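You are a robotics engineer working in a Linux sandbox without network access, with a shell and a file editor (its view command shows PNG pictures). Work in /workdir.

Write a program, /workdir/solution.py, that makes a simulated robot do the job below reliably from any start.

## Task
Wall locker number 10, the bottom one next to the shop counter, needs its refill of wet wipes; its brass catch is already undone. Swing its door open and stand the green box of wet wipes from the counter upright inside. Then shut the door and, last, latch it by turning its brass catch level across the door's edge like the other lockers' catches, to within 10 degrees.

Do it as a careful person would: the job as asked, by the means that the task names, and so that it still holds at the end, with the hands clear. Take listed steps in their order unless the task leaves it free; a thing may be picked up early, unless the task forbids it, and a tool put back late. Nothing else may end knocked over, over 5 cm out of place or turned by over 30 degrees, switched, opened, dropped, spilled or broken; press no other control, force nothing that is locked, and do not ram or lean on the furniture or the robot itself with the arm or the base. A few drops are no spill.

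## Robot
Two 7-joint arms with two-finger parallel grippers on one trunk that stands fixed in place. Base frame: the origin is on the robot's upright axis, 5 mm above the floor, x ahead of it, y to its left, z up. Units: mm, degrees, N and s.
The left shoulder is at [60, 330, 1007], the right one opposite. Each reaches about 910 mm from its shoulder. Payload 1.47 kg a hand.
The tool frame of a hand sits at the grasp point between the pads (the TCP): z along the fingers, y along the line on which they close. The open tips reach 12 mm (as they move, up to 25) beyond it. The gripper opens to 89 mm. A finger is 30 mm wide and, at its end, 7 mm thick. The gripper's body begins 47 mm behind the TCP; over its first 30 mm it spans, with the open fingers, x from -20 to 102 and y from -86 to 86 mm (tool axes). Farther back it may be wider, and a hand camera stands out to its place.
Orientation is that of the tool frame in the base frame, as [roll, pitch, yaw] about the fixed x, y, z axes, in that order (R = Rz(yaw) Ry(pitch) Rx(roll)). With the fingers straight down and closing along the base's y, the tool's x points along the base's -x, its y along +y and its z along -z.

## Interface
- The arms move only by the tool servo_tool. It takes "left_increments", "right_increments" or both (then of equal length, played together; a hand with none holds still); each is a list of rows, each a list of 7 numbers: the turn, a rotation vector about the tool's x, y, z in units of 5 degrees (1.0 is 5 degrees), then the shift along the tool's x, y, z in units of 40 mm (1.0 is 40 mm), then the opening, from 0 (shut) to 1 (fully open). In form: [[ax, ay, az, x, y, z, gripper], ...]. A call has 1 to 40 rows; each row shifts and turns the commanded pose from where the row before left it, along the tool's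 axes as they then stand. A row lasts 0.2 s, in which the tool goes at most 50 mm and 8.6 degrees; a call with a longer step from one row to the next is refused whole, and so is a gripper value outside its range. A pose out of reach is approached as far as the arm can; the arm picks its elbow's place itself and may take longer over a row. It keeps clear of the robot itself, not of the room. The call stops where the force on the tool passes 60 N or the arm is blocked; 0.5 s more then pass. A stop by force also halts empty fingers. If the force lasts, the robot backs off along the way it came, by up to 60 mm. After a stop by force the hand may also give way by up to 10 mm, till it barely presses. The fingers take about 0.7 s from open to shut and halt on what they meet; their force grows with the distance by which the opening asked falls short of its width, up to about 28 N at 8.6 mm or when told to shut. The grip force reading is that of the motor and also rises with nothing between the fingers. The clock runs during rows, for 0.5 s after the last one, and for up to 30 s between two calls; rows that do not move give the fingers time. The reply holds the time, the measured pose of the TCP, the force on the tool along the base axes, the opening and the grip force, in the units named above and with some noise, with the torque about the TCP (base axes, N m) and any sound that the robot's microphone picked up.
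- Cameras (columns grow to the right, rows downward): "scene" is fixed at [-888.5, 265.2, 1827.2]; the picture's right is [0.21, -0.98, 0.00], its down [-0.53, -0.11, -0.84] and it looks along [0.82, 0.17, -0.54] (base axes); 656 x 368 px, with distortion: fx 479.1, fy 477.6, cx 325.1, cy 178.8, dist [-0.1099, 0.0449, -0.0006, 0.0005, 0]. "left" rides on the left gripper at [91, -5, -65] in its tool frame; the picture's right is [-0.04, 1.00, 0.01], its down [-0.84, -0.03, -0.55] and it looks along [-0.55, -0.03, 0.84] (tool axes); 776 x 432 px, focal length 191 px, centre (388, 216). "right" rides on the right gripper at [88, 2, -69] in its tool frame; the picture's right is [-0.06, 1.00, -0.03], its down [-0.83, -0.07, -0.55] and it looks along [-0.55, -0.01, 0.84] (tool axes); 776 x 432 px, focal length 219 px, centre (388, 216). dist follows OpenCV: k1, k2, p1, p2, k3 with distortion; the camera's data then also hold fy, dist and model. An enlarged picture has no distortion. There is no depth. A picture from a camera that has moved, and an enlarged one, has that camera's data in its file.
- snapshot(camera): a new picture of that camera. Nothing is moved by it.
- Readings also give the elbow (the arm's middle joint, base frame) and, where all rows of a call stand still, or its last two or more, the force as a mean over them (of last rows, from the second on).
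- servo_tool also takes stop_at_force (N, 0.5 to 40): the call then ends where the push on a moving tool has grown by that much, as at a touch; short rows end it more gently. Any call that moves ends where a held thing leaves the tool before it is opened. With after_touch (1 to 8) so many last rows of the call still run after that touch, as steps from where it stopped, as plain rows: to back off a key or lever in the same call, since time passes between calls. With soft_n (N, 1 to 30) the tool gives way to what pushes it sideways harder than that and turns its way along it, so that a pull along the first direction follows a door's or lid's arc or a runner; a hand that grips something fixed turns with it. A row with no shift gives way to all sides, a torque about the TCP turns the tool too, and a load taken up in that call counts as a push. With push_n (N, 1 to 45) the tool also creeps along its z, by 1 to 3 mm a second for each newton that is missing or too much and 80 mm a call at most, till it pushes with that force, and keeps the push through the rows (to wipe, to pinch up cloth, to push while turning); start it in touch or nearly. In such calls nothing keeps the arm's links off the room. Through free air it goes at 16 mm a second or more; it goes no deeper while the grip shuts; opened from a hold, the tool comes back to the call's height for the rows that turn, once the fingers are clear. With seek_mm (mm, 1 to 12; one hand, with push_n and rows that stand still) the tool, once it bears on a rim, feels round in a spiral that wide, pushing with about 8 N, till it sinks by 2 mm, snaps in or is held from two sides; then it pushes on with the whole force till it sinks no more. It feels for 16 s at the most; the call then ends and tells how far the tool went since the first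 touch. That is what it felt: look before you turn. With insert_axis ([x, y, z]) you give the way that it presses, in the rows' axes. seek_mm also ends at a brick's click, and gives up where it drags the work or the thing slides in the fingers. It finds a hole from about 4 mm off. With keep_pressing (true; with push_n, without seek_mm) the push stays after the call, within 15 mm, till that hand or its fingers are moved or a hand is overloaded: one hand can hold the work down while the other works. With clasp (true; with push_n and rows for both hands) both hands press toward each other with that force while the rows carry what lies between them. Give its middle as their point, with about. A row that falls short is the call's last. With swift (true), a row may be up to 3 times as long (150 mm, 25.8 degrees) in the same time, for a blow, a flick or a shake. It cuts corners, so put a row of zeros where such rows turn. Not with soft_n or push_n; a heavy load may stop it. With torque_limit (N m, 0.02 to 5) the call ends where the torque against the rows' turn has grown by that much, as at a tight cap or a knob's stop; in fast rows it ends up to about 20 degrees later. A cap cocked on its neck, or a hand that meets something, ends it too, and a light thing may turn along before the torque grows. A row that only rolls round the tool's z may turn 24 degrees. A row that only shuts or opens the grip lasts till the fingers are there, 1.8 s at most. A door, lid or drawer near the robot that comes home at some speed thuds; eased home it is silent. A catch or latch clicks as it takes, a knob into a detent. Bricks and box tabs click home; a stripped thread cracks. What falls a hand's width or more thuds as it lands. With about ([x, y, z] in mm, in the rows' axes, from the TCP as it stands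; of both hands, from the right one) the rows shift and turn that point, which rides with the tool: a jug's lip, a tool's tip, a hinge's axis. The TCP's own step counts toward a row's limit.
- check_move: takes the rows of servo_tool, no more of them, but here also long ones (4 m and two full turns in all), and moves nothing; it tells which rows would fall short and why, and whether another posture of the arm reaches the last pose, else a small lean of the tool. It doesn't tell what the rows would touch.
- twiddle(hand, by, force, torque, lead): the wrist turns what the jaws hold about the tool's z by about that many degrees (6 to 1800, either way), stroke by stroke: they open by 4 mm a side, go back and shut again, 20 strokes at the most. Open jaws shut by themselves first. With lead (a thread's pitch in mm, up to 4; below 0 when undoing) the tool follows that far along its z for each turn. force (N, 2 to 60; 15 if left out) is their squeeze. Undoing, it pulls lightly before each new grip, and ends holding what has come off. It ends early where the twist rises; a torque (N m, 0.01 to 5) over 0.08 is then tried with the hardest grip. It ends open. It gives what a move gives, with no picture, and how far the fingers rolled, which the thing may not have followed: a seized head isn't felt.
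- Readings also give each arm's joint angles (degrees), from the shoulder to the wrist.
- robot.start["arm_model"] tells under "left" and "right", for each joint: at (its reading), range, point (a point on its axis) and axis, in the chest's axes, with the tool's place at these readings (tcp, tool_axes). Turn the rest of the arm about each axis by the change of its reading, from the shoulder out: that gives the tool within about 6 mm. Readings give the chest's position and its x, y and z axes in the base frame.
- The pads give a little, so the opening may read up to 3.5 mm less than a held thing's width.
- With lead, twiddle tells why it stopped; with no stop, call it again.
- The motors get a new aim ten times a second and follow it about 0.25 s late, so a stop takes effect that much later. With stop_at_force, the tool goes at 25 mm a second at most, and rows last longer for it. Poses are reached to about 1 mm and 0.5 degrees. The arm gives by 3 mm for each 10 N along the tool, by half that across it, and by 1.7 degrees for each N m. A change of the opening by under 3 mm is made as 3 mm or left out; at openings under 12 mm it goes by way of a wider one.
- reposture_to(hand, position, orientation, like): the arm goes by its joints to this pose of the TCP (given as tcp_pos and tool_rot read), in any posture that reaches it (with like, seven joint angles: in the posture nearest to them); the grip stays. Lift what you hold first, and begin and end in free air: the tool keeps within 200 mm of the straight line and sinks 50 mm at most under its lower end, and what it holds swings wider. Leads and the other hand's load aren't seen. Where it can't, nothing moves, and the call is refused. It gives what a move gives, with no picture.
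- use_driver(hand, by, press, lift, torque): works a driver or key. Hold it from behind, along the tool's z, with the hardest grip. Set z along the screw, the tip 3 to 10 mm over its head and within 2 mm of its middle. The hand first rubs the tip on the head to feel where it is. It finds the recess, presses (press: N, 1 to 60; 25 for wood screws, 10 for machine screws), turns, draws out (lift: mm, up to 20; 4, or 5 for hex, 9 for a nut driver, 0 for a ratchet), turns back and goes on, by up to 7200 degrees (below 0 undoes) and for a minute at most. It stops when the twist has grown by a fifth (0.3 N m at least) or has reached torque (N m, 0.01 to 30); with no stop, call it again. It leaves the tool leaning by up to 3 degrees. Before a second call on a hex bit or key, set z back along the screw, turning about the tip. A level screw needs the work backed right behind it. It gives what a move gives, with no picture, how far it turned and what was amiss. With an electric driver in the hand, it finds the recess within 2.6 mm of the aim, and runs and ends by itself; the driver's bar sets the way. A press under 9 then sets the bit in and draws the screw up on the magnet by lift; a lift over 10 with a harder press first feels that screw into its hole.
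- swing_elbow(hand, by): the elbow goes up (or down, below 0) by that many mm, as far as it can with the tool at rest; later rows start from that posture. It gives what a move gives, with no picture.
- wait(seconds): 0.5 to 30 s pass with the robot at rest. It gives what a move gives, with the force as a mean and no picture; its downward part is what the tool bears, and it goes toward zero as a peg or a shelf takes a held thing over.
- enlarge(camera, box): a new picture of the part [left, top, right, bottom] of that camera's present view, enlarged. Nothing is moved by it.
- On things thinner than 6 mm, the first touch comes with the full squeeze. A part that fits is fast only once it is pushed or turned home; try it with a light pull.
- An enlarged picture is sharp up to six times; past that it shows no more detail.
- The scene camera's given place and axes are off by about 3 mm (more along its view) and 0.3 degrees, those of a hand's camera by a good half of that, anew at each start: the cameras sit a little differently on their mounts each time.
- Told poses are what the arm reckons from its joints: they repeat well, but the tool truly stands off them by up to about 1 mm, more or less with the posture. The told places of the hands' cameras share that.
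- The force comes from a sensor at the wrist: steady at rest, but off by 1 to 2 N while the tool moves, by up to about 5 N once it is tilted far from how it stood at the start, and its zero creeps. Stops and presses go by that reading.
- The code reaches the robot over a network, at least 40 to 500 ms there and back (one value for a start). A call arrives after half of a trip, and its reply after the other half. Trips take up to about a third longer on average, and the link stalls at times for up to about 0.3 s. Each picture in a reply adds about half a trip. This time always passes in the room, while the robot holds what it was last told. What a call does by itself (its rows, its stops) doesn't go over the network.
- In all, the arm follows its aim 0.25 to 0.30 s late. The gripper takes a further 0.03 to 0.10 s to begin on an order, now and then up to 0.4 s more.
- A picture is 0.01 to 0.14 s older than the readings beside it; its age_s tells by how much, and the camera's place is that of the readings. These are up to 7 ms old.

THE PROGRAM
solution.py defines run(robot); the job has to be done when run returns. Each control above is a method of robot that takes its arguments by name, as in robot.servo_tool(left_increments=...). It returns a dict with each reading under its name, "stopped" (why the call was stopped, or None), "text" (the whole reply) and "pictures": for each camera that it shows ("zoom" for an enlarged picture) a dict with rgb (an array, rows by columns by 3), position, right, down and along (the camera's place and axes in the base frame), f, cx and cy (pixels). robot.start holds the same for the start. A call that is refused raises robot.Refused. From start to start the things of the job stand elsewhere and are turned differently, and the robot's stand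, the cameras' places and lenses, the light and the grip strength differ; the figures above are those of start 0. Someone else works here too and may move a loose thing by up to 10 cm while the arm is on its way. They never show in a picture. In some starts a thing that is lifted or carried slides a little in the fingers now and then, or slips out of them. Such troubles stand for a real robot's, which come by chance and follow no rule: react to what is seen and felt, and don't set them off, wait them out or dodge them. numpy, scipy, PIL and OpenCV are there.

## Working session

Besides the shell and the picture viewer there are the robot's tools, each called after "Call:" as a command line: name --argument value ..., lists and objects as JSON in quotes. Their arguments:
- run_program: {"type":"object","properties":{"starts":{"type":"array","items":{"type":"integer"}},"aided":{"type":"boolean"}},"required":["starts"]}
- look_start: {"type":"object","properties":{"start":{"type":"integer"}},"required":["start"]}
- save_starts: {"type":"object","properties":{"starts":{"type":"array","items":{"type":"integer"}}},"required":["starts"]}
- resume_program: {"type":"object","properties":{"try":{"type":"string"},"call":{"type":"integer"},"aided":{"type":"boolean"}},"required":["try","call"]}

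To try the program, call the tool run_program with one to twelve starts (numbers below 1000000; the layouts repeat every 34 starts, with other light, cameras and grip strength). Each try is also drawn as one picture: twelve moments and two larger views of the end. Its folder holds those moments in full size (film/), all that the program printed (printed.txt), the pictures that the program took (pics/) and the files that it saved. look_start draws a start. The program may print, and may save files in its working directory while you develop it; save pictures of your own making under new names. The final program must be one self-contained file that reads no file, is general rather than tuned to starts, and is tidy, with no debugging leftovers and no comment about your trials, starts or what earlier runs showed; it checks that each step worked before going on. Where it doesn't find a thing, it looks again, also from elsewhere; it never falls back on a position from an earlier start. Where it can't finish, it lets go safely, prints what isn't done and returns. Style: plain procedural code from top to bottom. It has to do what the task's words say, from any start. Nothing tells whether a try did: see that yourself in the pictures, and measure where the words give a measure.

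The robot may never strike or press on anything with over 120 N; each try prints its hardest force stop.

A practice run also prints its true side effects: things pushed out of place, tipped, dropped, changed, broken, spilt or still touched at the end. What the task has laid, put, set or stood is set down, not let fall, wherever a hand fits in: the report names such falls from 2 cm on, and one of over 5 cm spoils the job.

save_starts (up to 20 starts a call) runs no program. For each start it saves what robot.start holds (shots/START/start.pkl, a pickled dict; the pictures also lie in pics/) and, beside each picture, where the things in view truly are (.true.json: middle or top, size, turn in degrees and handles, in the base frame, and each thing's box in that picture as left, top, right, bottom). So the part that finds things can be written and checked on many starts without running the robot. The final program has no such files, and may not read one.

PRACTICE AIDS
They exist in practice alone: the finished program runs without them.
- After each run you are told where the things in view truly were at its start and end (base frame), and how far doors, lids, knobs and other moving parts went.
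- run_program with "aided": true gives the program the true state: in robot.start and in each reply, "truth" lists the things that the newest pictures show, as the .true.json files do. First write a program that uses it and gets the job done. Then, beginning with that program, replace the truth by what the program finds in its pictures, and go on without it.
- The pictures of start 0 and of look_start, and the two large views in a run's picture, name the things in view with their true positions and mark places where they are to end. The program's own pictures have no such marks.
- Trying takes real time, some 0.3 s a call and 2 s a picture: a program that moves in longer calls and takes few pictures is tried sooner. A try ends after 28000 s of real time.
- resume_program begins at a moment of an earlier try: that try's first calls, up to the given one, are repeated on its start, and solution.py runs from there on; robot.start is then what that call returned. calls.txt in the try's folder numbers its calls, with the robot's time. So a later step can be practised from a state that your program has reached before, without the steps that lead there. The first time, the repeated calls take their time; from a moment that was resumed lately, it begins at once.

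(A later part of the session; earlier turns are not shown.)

```bash
cd /workdir && wc -l src/*.py dev/* && cat src/a_head.py src/b_kin.py
```

```text
  114 src/a_head.py
  321 src/b_kin.py
  138 src/c_move.py
  174 src/g_box.py
   81 src/h_door.py
   47 src/i_main.py
   27 dev/aid.py
   91 dev/base.py
   30 dev/e1.py
   64 dev/e2.py
   38 dev/e3.py
   24 dev/e4.py
   18 dev/e5.py
    7 dev/e6.py
   67 dev/fake.py
    1 dev/fk.sh
   25 dev/hs.py
   10 dev/m1.py
   14 dev/m2.py
    9 dev/off.py
   38 dev/sph.py
   46 dev/spy.py
   18 dev/t1.py
   31 dev/t2.py
   11 dev/t3.py
    7 dev/t4.py
    6 dev/t5.py
   19 dev/wrap.py
 1476 total
"""Put the box of wet wipes into wall locker 10, shut its door and latch it.

Lengths are in mm, angles in degrees, and poses are 4 x 4 matrices.
The locker frame has its origin at the foot of door 10's hinge, with x into
the wall, y toward the counter and z up. job.site is its pose in the base frame.
"""
import itertools
from types import SimpleNamespace

import cv2
import numpy as np
from scipy.spatial.transform import Rotation

HANDS = ("left", "right")
FULL_OPENING = 89.0
LINK_MARGINS = np.array([0, 10, 20, 20, 15, 10, 0])

# The shape of the lockers, in the locker frame.
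DOOR_WIDTH, DOOR_THICKNESS = 266.0, 12.0
DOOR_BOTTOM, DOOR_TOP = -3.0, 225.0
COLUMN_PITCH, ROW_PITCH = 290.0, 240.0
KNOB = (-20.6, -228.2, 50.0)
CATCH = (-0.7, -277.2, 130.0)
LOCKER_FLOOR = 0.0
COUNTER_TOP = -156.0
DOOR_OPEN = 84.0

# Blocks that the arms keep out of, as (low corner, high corner).
ROOM_BLOCKS = [
    ((0, -850, 222), (300, 22, 1200)),          # lockers above number 10
    ((0, -850, -14), (300, -262, 222)),         # lockers beside it
    ((0, -4, -14), (300, 22, 222)),             # its outer wall
    ((10, -262, -14), (300, -4, 0)),            # its floor
    ((-30, -288, 275), (0, -214, 1200)),        # knobs and catches above it
    ((-30, -580, 35), (0, -504, 1200)),         # those of the middle column
    ((-30, -870, 35), (0, -794, 1200)),         # those of the far column
    ((270, -2000, -1100), (400, 2000, 1200)),   # wall
    ((-2000, -1400, -1100), (300, -965, 1200)),  # shop shelves
    ((-2000, 120, -1100), (300, 900, -156)),    # counter
    ((-222, 297, -156), (200, 800, -52)),       # till
    ((-115, 275, -110), (70, 300, -68)),        # its drawer's handle
    ((-215, 325, -156), (200, 800, -18)),       # its front keys
    ((-215, 380, -156), (200, 800, 30)),        # its keyboard
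    ((-215, 560, -156), (200, 800, 220)),       # its display
    ((-560, 135, -156), (-215, 440, -105)),     # card reader
    ((-2000, 135, -156), (-560, 900, -75)),     # tins and scales
    ((-2000, 400, -156), (-215, 900, -20)),     # things at the counter's back
    ((-1000, 330, -156), (-620, 900, 300)),     # press
]
OVER_COUNTER = ((-480, 115, -156), (200, 400, -20))  # where a loose box may turn up
BODY_BLOCKS = [
    ((-140, -470, 680), (180, 470, 742)),       # plate, in the base frame
    ((-140, -38, 740), (-62, 38, 1500)),        # mast
    ((-160, -100, 1470), (10, 100, 1620)),      # head
]


class Trouble(Exception):
    """A step did not work."""


class Slipped(Trouble):
    """The box has left the hand."""


# ---------------------------------------------------------------- geometry

def shift(x=0.0, y=0.0, z=0.0):
    pose = np.eye(4)
    pose[:3, 3] = x, y, z
    return pose


def turn(axis, degrees):
    i, j = {"x": (1, 2), "y": (2, 0), "z": (0, 1)}[axis]
    cos, sin = np.cos(np.radians(degrees)), np.sin(np.radians(degrees))
    pose = np.eye(4)
    pose[i, i], pose[i, j], pose[j, i], pose[j, j] = cos, -sin, sin, cos
    return pose


def moved(pose, points):
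    return np.asarray(points, float) @ pose[:3, :3].T + pose[:3, 3]


def unit(vectors):
    return vectors / (np.linalg.norm(vectors, axis=-1, keepdims=True) + 1e-12)


def step_between(a, b):
    """The shift and the rotation vector from pose a to pose b, in a's axes."""
    step = np.linalg.inv(a) @ b
    return step[:3, 3], np.degrees(Rotation.from_matrix(step[:3, :3]).as_rotvec())


def blend(a, b, count):
    """Evenly spaced poses after a, up to and including b."""
    way, rotation = step_between(a, b)
    poses = []
    for share in np.arange(1, count + 1) / count:
        step = shift(*way * share)
        step[:3, :3] = Rotation.from_rotvec(np.radians(rotation) * share).as_matrix()
        poses.append(a @ step)
    return poses


def corners(low, high):
    return np.array(list(itertools.product(*zip(low, high))), float)


# The tool with its fingers along x and its camera on top.
LEVEL_TOOL = turn("y", 90) @ turn("z", 180)


# ---------------------------------------------------------------- arm model

def build_arm(start, hand):
    """Joint screws and a cover of balls (link, centre, radius) for one arm."""
    model = start["arm_model"][hand]
    chest = shift(*start["chest position"])
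    chest[:3, :3] = np.array(start["chest axes"]).T
    points = moved(chest, model["point"])
    axes = unit(np.array(model["axis"]) @ chest[:3, :3].T)
    tool = shift(*model["tcp"])
    tool[:3, :3] = Rotation.from_matrix(np.array(model["tool_axes"]).T).as_matrix()
    tool = chest @ tool
    screws = np.zeros((7, 4, 4))
    screws[:, :3, :3] = np.cross(np.eye(3), axes[:, None])
    screws[:, :3, 3] = np.cross(points, axes)

    _, out2, upper, in4, fore, in6, along = axes * (1 if hand == "right" else -1)
    shoulder, elbow, wrist, flange = points[[1, 3, 5, 6]]
    root, knee = wrist - 342 * fore, flange - 97 * along
    balls = [
        (0, shoulder - (0, 0, 200), 58), (0, shoulder - (0, 0, 100), 56), (0, shoulder, 56),
        (1, shoulder + 50 * out2, 56), (1, shoulder + 90 * upper + 45 * out2, 56),
        (1, shoulder + 165 * upper + 15 * out2, 58), (2, shoulder + 240 * upper, 54),
        (2, elbow + 12 * in4, 56), (3, elbow - 50 * in4, 56),
        (3, (elbow + root) / 2 + 65 * fore - 50 * in4, 56),
        (3, root + 135 * fore - 25 * in4, 66), (4, root + 200 * fore, 50),
        (4, root + 270 * fore - 35 * in6, 50), (4, wrist - 50 * in6, 50), (5, wrist, 54),
        (5, (wrist + knee) / 2, 54), (5, knee, 56), (5, knee + 50 * along, 48),
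    ]
    link, centre, radius = (np.array(column) for column in zip(*balls))
    return SimpleNamespace(at=np.array(model["at"]), limits=np.array(model["range"]).T,
                           points=points, axes=axes, screws=screws, tool=tool,
                           link=link, centre=centre, radius=radius)


def link_motions(arm, joints):
    """For each row of joint angles, how each link has moved since the start."""
    angle = np.radians(joints - arm.at)[..., None, None]
    motions = (np.eye(4) + np.sin(angle) * arm.screws
               + (1 - np.cos(angle)) * (arm.screws @ arm.screws))
    for i in range(1, 7):
        motions[:, i] = motions[:, i - 1] @ motions[:, i]
    return motions


def tool_at(arm, joints):
    return link_motions(arm, joints[None])[0, 6] @ arm.tool


def reach(arm, joints, targets, rounds):
    """Take each posture toward its target with the least joint motion, as the servo does."""
    joints = joints.copy()
    busy = np.arange(len(joints))
    for _ in range(rounds):
        motions = link_motions(arm, joints[busy])
        tools = motions[:, 6] @ arm.tool
        twist = targets[busy, :3, :3] @ tools[:, :3, :3].transpose(0, 2, 1)
        sines = (twist - twist.transpose(0, 2, 1))[:, [2, 0, 1], [1, 2, 0]] / 2
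        angle = np.arctan2(np.linalg.norm(sines, axis=1), (np.trace(twist, 0, 1, 2) - 1) / 2)
        error = np.c_[(targets[busy, :3, 3] - tools[:, :3, 3]) / 300, unit(sines) * angle[:, None]]
        off = np.linalg.norm(error, axis=1) > 0.002
        busy, motions, tools, error = busy[off], motions[off], tools[off], error[off]
        if not len(busy):
            break
        axes = np.einsum("njab,jb->nja", motions[..., :3, :3], arm.axes)
        points = np.einsum("njab,jb->nja", motions[..., :3, :3], arm.points) + motions[..., :3, 3]
        rates = np.concatenate([np.cross(axes, tools[:, None, :3, 3] - points) / 300, axes], 2)
        gram = rates.transpose(0, 2, 1) @ rates + 0.001 * np.eye(6)
        step = np.degrees(rates @ np.linalg.solve(gram, error[..., None]))[..., 0]
        step /= np.maximum(1, np.abs(step).max(1, keepdims=True) / 25)
        joints[busy] = (joints[busy] + step + 180) % 360 - 180
    arrived = np.ones(len(joints), bool)
    arrived[busy] = False
    return joints, arrived


def joint_room(arm, joints):
    """Degrees left to the nearest joint limit or to a fully stretched elbow."""
    to_limit = np.minimum(joints - arm.limits[0], arm.limits[1] - joints).min(-1)
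    return np.minimum(to_limit, joints[..., 3] - 27)


def elbow_is_up(joints):
    """Whether a posture is of the kind that reposture_to finds reliably."""
    _, lean, swivel, _, _, wrist, _ = np.moveaxis(joints, -1, 0)
    return (lean > -38) & ((lean < 42) | (abs(swivel) < np.where(wrist > 10, 110, 60)))


def tip_reach(opening):
    """How far the finger tips stand beyond the TCP."""
    return 25 - 13 * (opening / FULL_OPENING) ** 2.5


def hand_balls(opening):
    """A cover of the gripper and its camera: x, y, z and radius in the tool frame."""
    tip, half = tip_reach(opening), opening / 2
    balls = [(-37, 0, -91, 25), (-37, 0, -110, 25), (93, 0, -80, 29), (62, 0, -106, 19),
             (0, 0, -150, 53), (0, 42, -165, 22)]
    for side in (1, -1):
        balls += [(7, side * (half + 3), tip - 8, 7), (-7, side * (half + 3), tip - 8, 7),
                  (0, side * (half + 5), tip - 32, 16), (0, side * (half + 16), tip - 56, 18),
                  (0, side * (52 + 0.4 * half), -70, 19), (0, side * 25, -76, 34),
                  (0, side * 18, -110, 42)]
    return np.array(balls, float)


LOADED_HAND = np.r_[hand_balls(FULL_OPENING), [(0, 0, 45, 90)]]


def arm_balls(arm, joints, on_tool):
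    """Centres, radii and link numbers of the balls round the arm and what it carries."""
    motions = link_motions(arm, joints)
    link = np.r_[arm.link, np.full(len(on_tool), 6)]
    rest = np.r_[arm.centre, moved(arm.tool, on_tool[:, :3])]
    centres = np.empty((len(joints), len(link), 3), np.float32)
    for i in range(7):
        centres[:, link == i] = (rest[link == i] @ motions[:, i, :3, :3].transpose(0, 2, 1)
                                 + motions[:, i, None, :3, 3])
    return centres, np.r_[arm.radius, on_tool[:, 3]].astype(np.float32), link


# ---------------------------------------------------------------- keeping clear

def joints_of(job, hand):
    return np.array(job.readings[hand + "_joint angles"], float)


def tool_of(job, hand):
    pose = shift(*job.readings[hand + "_tcp_pos"])
    pose[:3, :3] = Rotation.from_euler("xyz", job.readings[hand + "_tool_rot"], True).as_matrix()
    return pose


def other(hand):
    return "left" if hand == "right" else "right"


def door_pose(job, angle):
    return job.site @ turn("z", -angle)


def box_pose(job):
    """job.box is given in the base frame, or in the tool frame of the hand that holds it."""
    return tool_of(job, job.holder) @ job.box if job.holder else job.box


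def box_balls(job, pose):
    quarter = job.box_size * (0.25, 0, 0.25)
    centres = moved(pose, np.unique(corners(-quarter, quarter), axis=0))
    return np.c_[centres, np.full(4, np.linalg.norm(job.box_size / 2 - quarter))]


def obstacles(job, door=None, box=True, catch=True):
    """The blocks to keep out of, each as (pose, low corner, high corner)."""
    leaf = door_pose(job, job.door if door is None else door)
    blocks = [(job.site, *block) for block in ROOM_BLOCKS]
    blocks += [(np.eye(4), *block) for block in BODY_BLOCKS]
    blocks.append((leaf, (0, -DOOR_WIDTH, DOOR_BOTTOM), (DOOR_THICKNESS, 0, DOOR_TOP)))
    blocks.append((leaf @ shift(*KNOB), (-6, -9, -9), (20, 9, 9)))
    if catch:
        blocks.append((job.site @ shift(*CATCH), (-28, -8, -15), (0, 8, 38)))
    if box and job.box is not None:
        blocks.append((box_pose(job), -job.box_size / 2, job.box_size / 2))
    return blocks


def ball_gaps(centres_a, radii_a, centres_b, radii_b):
    squares = ((centres_a ** 2).sum(-1)[..., None] + (centres_b ** 2).sum(-1)[..., None, :]
               - 2 * centres_a @ np.swapaxes(centres_b, -1, -2))
    return (np.sqrt(np.maximum(squares, 0)) - radii_a[:, None] - radii_b).min((1, 2))


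def block_distance(points, blocks):
    """How far each point is from the nearest block."""
    flat = points.reshape(-1, 3).T.astype(np.float32)
    nearest = np.full(flat.shape[1], np.inf, np.float32)
    for pose, low, high in blocks:
        middle = moved(pose, np.add(low, high) / 2).astype(np.float32)
        half = (np.subtract(high, low) / 2).astype(np.float32)
        local = pose[:3, :3].T.astype(np.float32) @ (flat - middle[:, None])
        nearest = np.minimum(nearest, (np.maximum(np.abs(local) - half[:, None], 0) ** 2).sum(0))
    return np.sqrt(nearest).reshape(points.shape[:-1])


def clearance(job, hand, joints, blocks, on_tool, other_joints):
    """For each posture, the gap to spare to the room, the other arm and the arm itself."""
    centres, radii, link = arm_balls(job.arms[hand], joints, on_tool)
    free = link > 0
    margins = radii + LINK_MARGINS[link]
    gaps = [(block_distance(centres[:, free], blocks) - margins[free]).min(1)]
    for outer, inner in ((link >= 3, link == 0), (link >= 5, link <= 2), (link == 6, link <= 4)):
        gaps.append(ball_gaps(centres[:, outer], radii[outer], centres[:, inner], radii[inner]))
    others, other_radii, other_link = arm_balls(job.arms[other(hand)], other_joints[None],
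                                                hand_balls(FULL_OPENING))
    other_margins = other_radii + LINK_MARGINS[other_link]
    gaps.append(ball_gaps(centres[:, free], margins[free], others, other_margins))
    return np.min(gaps, 0)


def plan_parking(job, hand):
    """A folded posture that keeps an idle arm away from the work and the furniture."""
    start = job.arms[hand].at
    postures = np.array([(swing, lean, 0, bend, 0, 180 - lean - bend, start[6])
                         for swing in range(-70, 21, 10)
                         for lean, bend in ((-10, 65), (-20, 70), (-30, 85))], float)
    gaps = clearance(job, hand, postures, obstacles(job, door=60), LOADED_HAND,
                     joints_of(job, other(hand)))
    centres, radii, link = arm_balls(job.arms[hand], postures, LOADED_HAND)
    work = np.r_[moved(job.site, [(-200, -200, 150), (-250, 100, 150)]),
                 [job.arms[other(hand)].points[1] + (100, 0, 250)]]
    away = np.linalg.norm(centres[:, link > 1, None] - work, axis=-1).min(1)
    score = (10 * np.minimum(gaps, 40) + np.minimum(away, 600).mean(1)
             - 0.3 * np.abs(postures - start).max(1))
    return postures[np.argmax(score)]


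def plan_strokes(job, hand, options, stages, tries=14, other_joints=None, slack=0):
    """The ways in which a hand can follow one of several tool paths, the best first.

    An option is (poses, cost); a stage, one per pose, is (blocks, balls on the tool).
    The other arm counts as parked unless its joints are given.
    """
    arm, now = job.arms[hand], joints_of(job, hand)
    if other_joints is None:
        other_joints = job.parking[other(hand)]
    paths = np.array([poses for poses, _ in options])
    knees = paths[..., :3, 3] - 247 * paths[..., :3, 2]
    within = np.flatnonzero(np.linalg.norm(knees - arm.points[1], axis=-1).max(1) < 725)
    for k, (blocks, on_tool) in enumerate(stages):
        tools = paths[within, k]
        centres = on_tool[:, :3] @ tools[:, :3, :3].transpose(0, 2, 1) + tools[:, None, :3, 3]
        within = within[(block_distance(centres, blocks) > on_tool[:, 3] - slack).all(1)]
    if not len(within):
        return []
    which = np.repeat(within, tries)
    seeds = job.random.uniform((-70, -25, -80, 50, -170, -70, -170),
                               (70, 55, 80, 140, 170, 140, 170), (len(which), 7))
    ahead, aside, _ = (knees[which, 0] - arm.points[1]).T
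    seeds[:, 0] += arm.axes[0, 2] * np.degrees(np.arctan2(aside, ahead))
    seeds[::tries] = now
    joints, good = reach(arm, seeds, paths[which, 0], 40)
    track = joints[:, None]
    for k in range(1, paths.shape[1] + 1):
        good &= joint_room(arm, joints) > 8 - slack
        which, track = which[good], track[good]
        if not len(which):
            return []
        if k < paths.shape[1]:
            joints, good = reach(arm, track[:, -1], paths[which, k], 10)
            good &= np.abs(joints - track[:, -1]).max(1) < 28
            track = np.concatenate([track, joints[:, None]], 1)
    gaps = np.zeros((len(which), 0))
    for k, (blocks, on_tool) in enumerate(stages):
        gap = clearance(job, hand, track[:, k], blocks, on_tool, other_joints) + slack
        which, track, gaps = which[gap > 0], track[gap > 0], np.c_[gaps, gap][gap > 0]
        if not len(which):
            return []
    costs = (np.array([cost for _, cost in options])[which]
             + 1.0 * (25 - np.minimum(gaps, 25)).mean(1)
             + 1.0 * (10 - np.minimum(gaps.min(1), 10))
             + 1.0 * (28 - np.minimum(joint_room(arm, track).min(1), 28))
             + 0.5 * np.abs(np.diff(track, axis=1)).max((1, 2), initial=0)
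             + 12 * (~elbow_is_up(track[:, [0, -1]])).sum(1)
             + 0.03 * np.linalg.norm(track[:, 0] - now, axis=1))
    return [SimpleNamespace(hand=hand, option=which[i], poses=paths[which[i]], track=track[i],
                            stages=stages, cost=costs[i]) for i in np.argsort(costs)]


def plan_travel(job, hand, goal, blocks, on_tool):
    """Postures that lead to the goal along clear straight lines of the joints, or None."""
    arm, others = job.arms[hand], joints_of(job, other(hand))
    ends = np.array([joints_of(job, hand), goal])
    end_gaps = clearance(job, hand, ends, blocks, on_tool, others)
    weights = np.array([1, 1.2, 0.8, 0.8, 0.4, 0.5, 0.2])

    def roomy(postures):
        from_ends = np.abs(postures[:, None] - ends).max(-1)
        wanted = np.minimum((end_gaps - 3 + 0.3 * from_ends).min(1), 15)
        return clearance(job, hand, postures, blocks, on_tool, others) >= wanted

    def clear_lines(froms, tos):
        froms, tos = np.broadcast_arrays(np.atleast_2d(froms), np.atleast_2d(tos))
        clear = np.ones(len(froms), bool)
        for count in (2, 4, 8, 16, 32, 64, 128):
            open_ = np.flatnonzero(clear & (np.abs(tos - froms).max(1) > count * 1.2))
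            if len(open_):
                share = np.arange(1, count, 2)[:, None, None] / count
                between = froms[open_] + share * (tos - froms)[open_]
                clear[open_] = roomy(between.reshape(-1, 7)).reshape(len(share), -1).all(0)
        return clear

    def length(route):
        return np.linalg.norm(np.diff(route, axis=0) * weights, axis=1).sum()

    def shortened(route):
        if len(route) < 3:
            return route
        skipped = np.flatnonzero(clear_lines(route[0], route[1:])).max(initial=0)
        return [route[0]] + shortened(route[1 + skipped:])

    if clear_lines(*ends)[0]:
        return [goal]
    trees = [[ends[0]]], [[goal]]
    for _ in range(12):
        tips = [np.array([branch[-1] for branch in tree]) for tree in trees]
        vias = np.concatenate([np.linspace(*ends, 200)] + [job.random.choice(t, 150) for t in tips])
        vias += job.random.normal(0, job.random.uniform(5, 40, (len(vias), 1)), vias.shape)
        vias = vias[(joint_room(arm, vias) > 8) & elbow_is_up(vias) & roomy(vias)]
        grown = []
        for tree, tip in zip(trees, tips):
            parents = np.argmin(np.linalg.norm((vias[:, None] - tip) * weights, axis=-1)
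                                + [0.3 * length(branch) for branch in tree], axis=1)
            grown.append({i: tree[parents[i]] + [vias[i]]
                          for i in np.flatnonzero(clear_lines(tip[parents], vias))})
            tree += grown[-1].values()
        routes = [grown[0][i] + grown[1][i][-2::-1] for i in grown[0] if i in grown[1]]
        if routes:
            return shortened(min(routes, key=length))[1:]
    return None
```

```bash
cd /workdir && cat src/c_move.py src/g_box.py
```

```text
# ---------------------------------------------------------------- moving

def note(job, reply):
    job.readings.update(reply)
    return reply


def force_on(job, hand):
    return np.array(job.readings[hand + "_wrist_force"], float)


def opening_of(job, hand):
    return float(np.clip(job.readings[hand + "_gripper_width"], 0, FULL_OPENING))


def servo(job, hand, rows, **limits):
    rows = [[*map(float, row), job.grip[hand] / FULL_OPENING] for row in rows]
    return note(job, job.robot.servo_tool(**{hand + "_increments": rows}, **limits))


def set_grip(job, hand, opening):
    job.grip[hand] = float(opening)
    servo(job, hand, np.zeros((2, 6)))
    return opening_of(job, hand)


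def glide(job, hand, poses, speed=100.0, **limits):
    """Move the tool through the poses at about that many mm/s. Returns why it stopped, if so."""
    here, rows = tool_of(job, hand), []
    for pose in poses:
        way, rotation = step_between(here, pose)
        count = max(np.linalg.norm(way) / (0.2 * speed),
                    np.linalg.norm(rotation) / min(0.08 * speed, 8))
        for there in blend(here, pose, int(count) + 1):
            way, rotation = step_between(here, there)
            rows.append([*rotation / 5, *way / 40])
            here = there
    for first in range(0, len(rows), 40):
        stopped = servo(job, hand, rows[first:first + 40], **limits)["stopped"]
        if stopped:
            return stopped
    return None


def hop(job, hand, posture):
    """Go to a posture near the present one. Returns why it stopped, if so."""
    arm = job.arms[hand]
    if elbow_is_up(posture):
        tool = tool_at(arm, posture)
        angles = Rotation.from_matrix(tool[:3, :3]).as_euler("xyz", True)
        try:
            return note(job, job.robot.reposture_to(
                hand=hand, position=tool[:3, 3].tolist(), orientation=angles.tolist(),
                like=posture.tolist()))["stopped"]
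        except job.robot.Refused:
            pass
    between = np.linspace(joints_of(job, hand), posture, 6)[1:]
    return glide(job, hand, [tool_at(arm, joints) for joints in between], speed=150)


def posture_gap(arm, first, second):
    """How far apart the links stand in two postures."""
    centres = arm_balls(arm, np.array([first, second]), hand_balls(FULL_OPENING))[0]
    return np.linalg.norm(centres[0] - centres[1], axis=1).max()


def follow_route(job, hand, route):
    """Go from posture to posture in short hops, for as long as the arm keeps to the route."""
    for goal in route:
        start = joints_of(job, hand)
        for posture in np.linspace(start, goal, int(np.abs(goal - start).max() / 35) + 2)[1:]:
            stopped = hop(job, hand, posture)
            check_hold(job)
            if stopped or posture_gap(job.arms[hand], joints_of(job, hand), posture) > 40:
                return


def check_hold(job):
    """Raise Slipped if the box has left the hand that held it."""
    if job.holder and opening_of(job, job.holder) < job.box_size[1] - 15:
        job.box, job.holder = box_pose(job), None
        raise Slipped("the box slipped out of the hand")


def travel(job, hand, goal):
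    """Bring an arm to a posture round everything known to be in the way."""
    on_tool, blocks = hand_balls(opening_of(job, hand)), obstacles(job, box=job.holder != hand)
    if job.holder == hand:
        on_tool = np.r_[on_tool, box_balls(job, job.box)]
    elif not job.holder:
        blocks.append((job.site, *OVER_COUNTER))
    for _ in range(8):
        route = plan_travel(job, hand, goal, blocks, on_tool)
        if route is None:
            return False
        follow_route(job, hand, route)
        way, rotation = step_between(tool_of(job, hand), tool_at(job.arms[hand], goal))
        if np.linalg.norm(way) < 10 and np.linalg.norm(rotation) < 4:
            return True
    return False


def park(job, hand):
    parked = posture_gap(job.arms[hand], joints_of(job, hand), job.parking[hand]) <= 40
    return parked or travel(job, hand, job.parking[hand])


def best_first(strokes):
    return sorted(strokes, key=lambda stroke: stroke.cost)


def go_to_start(job, stroke):
    """Bring a hand to where its stroke begins. The other arm is parked if it is in the way."""
    hand, idle = stroke.hand, other(stroke.hand)
    swept, radii, _ = arm_balls(job.arms[hand], stroke.track, LOADED_HAND)
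    resting, _, _ = arm_balls(job.arms[idle], joints_of(job, idle)[None], LOADED_HAND)
    if ball_gaps(swept, radii, resting, radii).min() > 60 and travel(job, hand, stroke.track[0]):
        return True
    return ((park(job, idle) or park(job, hand) and park(job, idle))
            and travel(job, hand, stroke.track[0]))


def line_up(job, strokes, purpose, opening=None):
    """Go to the start of the best stroke that can be reached and followed."""
    for stroke in best_first(strokes)[:12]:
        if opening is not None and job.grip[stroke.hand] != opening:
            set_grip(job, stroke.hand, opening)
        if go_to_start(job, stroke) and can_follow(job, stroke.hand, stroke.poses, stroke.stages):
            return stroke
    raise Trouble(f"found no clear way to {purpose}")


def can_follow(job, hand, poses, stages):
    """Whether the hand can go through these poses from its present posture."""
    return bool(plan_strokes(job, hand, [(poses, 0)], stages, tries=1, slack=5,
                             other_joints=joints_of(job, other(hand))))


# ---------------------------------------------------------------- handling the box

def box_grasps(job, pitches, anchors, skews):
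    """Grasps across the box's thickness, in the box's frame.

    An anchor is how far the fingers aim in from the box's end and down from its top.
    A skew is the share of the slant between jaws and box that the opening allows.
    """
    half, grasps = job.box_size / 2, []
    front = np.array([(x, y, -47) for x in range(-24, 25, 12) for y in range(-44, 45, 22)]
                     + [(x, y, -60) for x in (72, 110) for y in (-20, 20)])
    for pitch, (inward, below), skew, roll in itertools.product(pitches, anchors, skews, (0, 180)):
        slant = skew * min(90 - job.box_size[1], 24)
        line = shift(inward - half[0], 0, half[2] - below) @ turn("y", pitch)
        for depth in range(4, -13, -2):
            tool = (line @ shift(depth - 8) @ turn("z", slant) @ shift(8)
                    @ LEVEL_TOOL @ turn("z", roll))
            if block_distance(moved(tool, front), [(np.eye(4), -half, half)]).min() > 7:
                break
        bite = (half - np.abs(tool[:3, 3])).min()
        if bite > 14:
            for end in (turn("z", 0), turn("z", 180)):
                grasps.append(SimpleNamespace(tool=end @ tool, way=(end @ line)[:3, 0],
                                              cost=1.5 * abs(slant) + 1.5 * max(24 - bite, 0)))
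    return grasps


def backed(grasp, back, up=0.0):
    return shift(*(0, 0, up) - back * grasp.way) @ grasp.tool


def pick_path(box, grasp):
    """Look, come near, grasp and lift in two steps."""
    return [box @ backed(grasp, *offset)
            for offset in ((105, 55), (50, 8), (0, 0), (0, 35), (15, 75))]


def close_on_box(job, hand, box):
    """Shut the jaws on the box. True if they hold it."""
    if abs(set_grip(job, hand, 0) - job.box_size[1] - 5) > 13:
        set_grip(job, hand, FULL_OPENING)
        return False
    job.holder, job.box = hand, np.linalg.inv(tool_of(job, hand)) @ box
    return True


def pick_up_box(job):
    for _ in range(6):
        find_box(job)
        grasps = box_grasps(job, (10, 20, 30, 40, 52, 66, 82),
                            ((24, 20), (26, 36), (26, 58), (44, 28)), np.linspace(-1, 1, 7))
        options = [(pick_path(job.box, grasp), grasp.cost) for grasp in grasps]
        room, on_tool = obstacles(job, box=False), hand_balls(FULL_OPENING)
        stages = [(room + [(job.site, *OVER_COUNTER)], on_tool)] + [(room, on_tool)] * 4
        strokes = [s for hand in HANDS for s in plan_strokes(job, hand, options, stages)]
        stroke = line_up(job, strokes, "the box", FULL_OPENING)
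        hand, grasp = stroke.hand, grasps[stroke.option]
        if not approach_box(job, hand, lambda: pick_path(job.box, grasp), stages):
            continue
        path = pick_path(job.box, grasp)
        if close_on_box(job, hand, job.box):
            glide(job, hand, path[3:], speed=60)
            if opening_of(job, hand) > job.box_size[1] - 15:
                return
            job.box, job.holder = box_pose(job), None
            set_grip(job, hand, FULL_OPENING)
        glide(job, hand, path[1::-1])
    raise Trouble("could not pick up the box")


def approach_box(job, hand, path, stages):
    """Bring the open jaws round the box, looking twice on the way. False if that fails."""
    start = tool_of(job, hand)
    for step, allowed in ((1, 30), (2, 12)):
        aimed = path()[2]
        if not (sight_box(job, hand) and np.linalg.norm((path()[2] - aimed)[:3, 3]) < allowed
                and can_follow(job, hand, path()[1:], stages[1:])
                and not glide(job, hand, path()[1:step + 1], stop_at_force=6)):
            glide(job, hand, [start], speed=60)
            return False
    return True


def place_options(job, grasp):
    """Paths that carry the box into the locker, set it down and draw the hand out."""
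    length, thickness, height = job.box_size
    facing = turn("z", 0 if grasp[0, 2] > 0 else 180)
    options = []
    for angle, depth, lift in itertools.product(range(-15, 61, 15), (32, 22), (18, 10)):
        cos, sin = np.cos(np.radians(angle)), np.sin(np.radians(angle))
        extent = length * cos + thickness * abs(sin)
        spot = shift(depth + extent / 2, -136 + 55 * sin, LOCKER_FLOOR + height / 2)
        held = turn("z", angle) @ facing @ grasp
        for slope in {0, np.tan(np.radians(angle / 2))}:
            carry = [shift(-back, -back * slope, lift) @ spot @ held
                     for back in np.linspace(depth + extent + 30, 0, 5)]
            leave = [shift(-back * cos, -back * sin, 3) @ spot @ held for back in (50, 110)]
            options.append(([job.site @ pose for pose in (*carry, spot @ held, *leave)],
                            0.25 * abs(angle) + (32 - depth) + (18 - lift)))
    return options


def plan_placing(job, hand, grasp, tries=30):
    room = obstacles(job, door=max(job.door, DOOR_OPEN - 2), box=False)
    stages = ([(room, hand_balls(job.box_size[1]))] * 5 + [(room, hand_balls(FULL_OPENING))] * 3)
    return plan_strokes(job, hand, place_options(job, grasp), stages, tries)


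def hand_over(job):
    """Pass the box to the other hand, in a grasp that fits into the locker if there is one."""
    giver, taker = job.holder, other(job.holder)
    held = np.linalg.inv(job.box)
    release = SimpleNamespace(tool=held, way=unit(held[:3, 2] * (1, 0, 1)))
    grasps = [grasp for grasp in box_grasps(job, (10, 20, 30), ((26, 36), (26, 58)), (0,))
              if grasp.tool[0, 3] * held[0, 3] < 0]
    for grasp in grasps:
        grasp.cost += min([s.cost for s in plan_placing(job, taker, grasp.tool, 12)] + [150])
    spots = [shift(x, y, z) @ turn("z", angle) for x in (280, 370) for y in (-120, 0, 120)
             for z in (1080, 1220) for angle in range(0, 360, 30)]
    spots = [spot for spot in spots
             if (spot @ held)[1, 3] * (1 if giver == "left" else -1)
             > spot[1, 3] * (1 if giver == "left" else -1) + 1]
    room, on_tool = obstacles(job, box=False), hand_balls(FULL_OPENING)
    stages = [(room, on_tool)] * 3

    def path(spot, grasp):
        return [spot @ backed(grasp, back) for back in (110, 50, 0)]

    offers, plans = {}, []
    for offer in plan_strokes(job, giver, [(path(spot, release)[::-1], 0) for spot in spots],
                              [(room, np.r_[on_tool, box_balls(job, job.box)])] + stages[1:]):
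        offers.setdefault(offer.option, offer)
    for offer in list(offers.values())[:25]:
        options = [(path(spots[offer.option], grasp), grasp.cost + offer.cost) for grasp in grasps]
        for take in plan_strokes(job, taker, options, stages, other_joints=offer.track[0])[:1]:
            take.offer = offer
            plans.append(take)
    set_grip(job, taker, FULL_OPENING)
    for take in best_first(plans)[:6]:
        grasp = grasps[take.option]
        if not (park(job, taker) and travel(job, giver, take.offer.track[0])
                and travel(job, taker, take.track[0])
                and approach_box(job, taker, lambda: path(box_pose(job), grasp), stages)):
            continue
        box, giving = box_pose(job), tool_of(job, giver)
        if close_on_box(job, taker, box):
            set_grip(job, giver, FULL_OPENING)
            glide(job, giver, [shift(*box[:3, :3] @ release.way * -110) @ giving], speed=80)
            check_hold(job)
            return
        glide(job, taker, path(box, grasp)[:1])
    raise Trouble("could not pass the box to the other hand")


def place_box(job, strokes):
    stroke = line_up(job, strokes, "the open locker")
    hand, planned = stroke.hand, job.box
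    sight_box(job, hand)
    poses = stroke.poses @ planned @ np.linalg.inv(job.box)
    if glide(job, hand, poses[:5], stop_at_force=6):
        check_hold(job)
        glide(job, hand, poses[:1], speed=60)
        return
    touched = glide(job, hand, [shift(z=-12) @ poses[5]], speed=10, stop_at_force=3)
    check_hold(job)
    if not touched:
        glide(job, hand, poses[4::-1], speed=60)
        return
    job.box, job.holder = box_pose(job), None
    set_grip(job, hand, FULL_OPENING)
    glide(job, hand, poses[6:], speed=60)
    job.stowed = box_is_stowed(job, hand)
```

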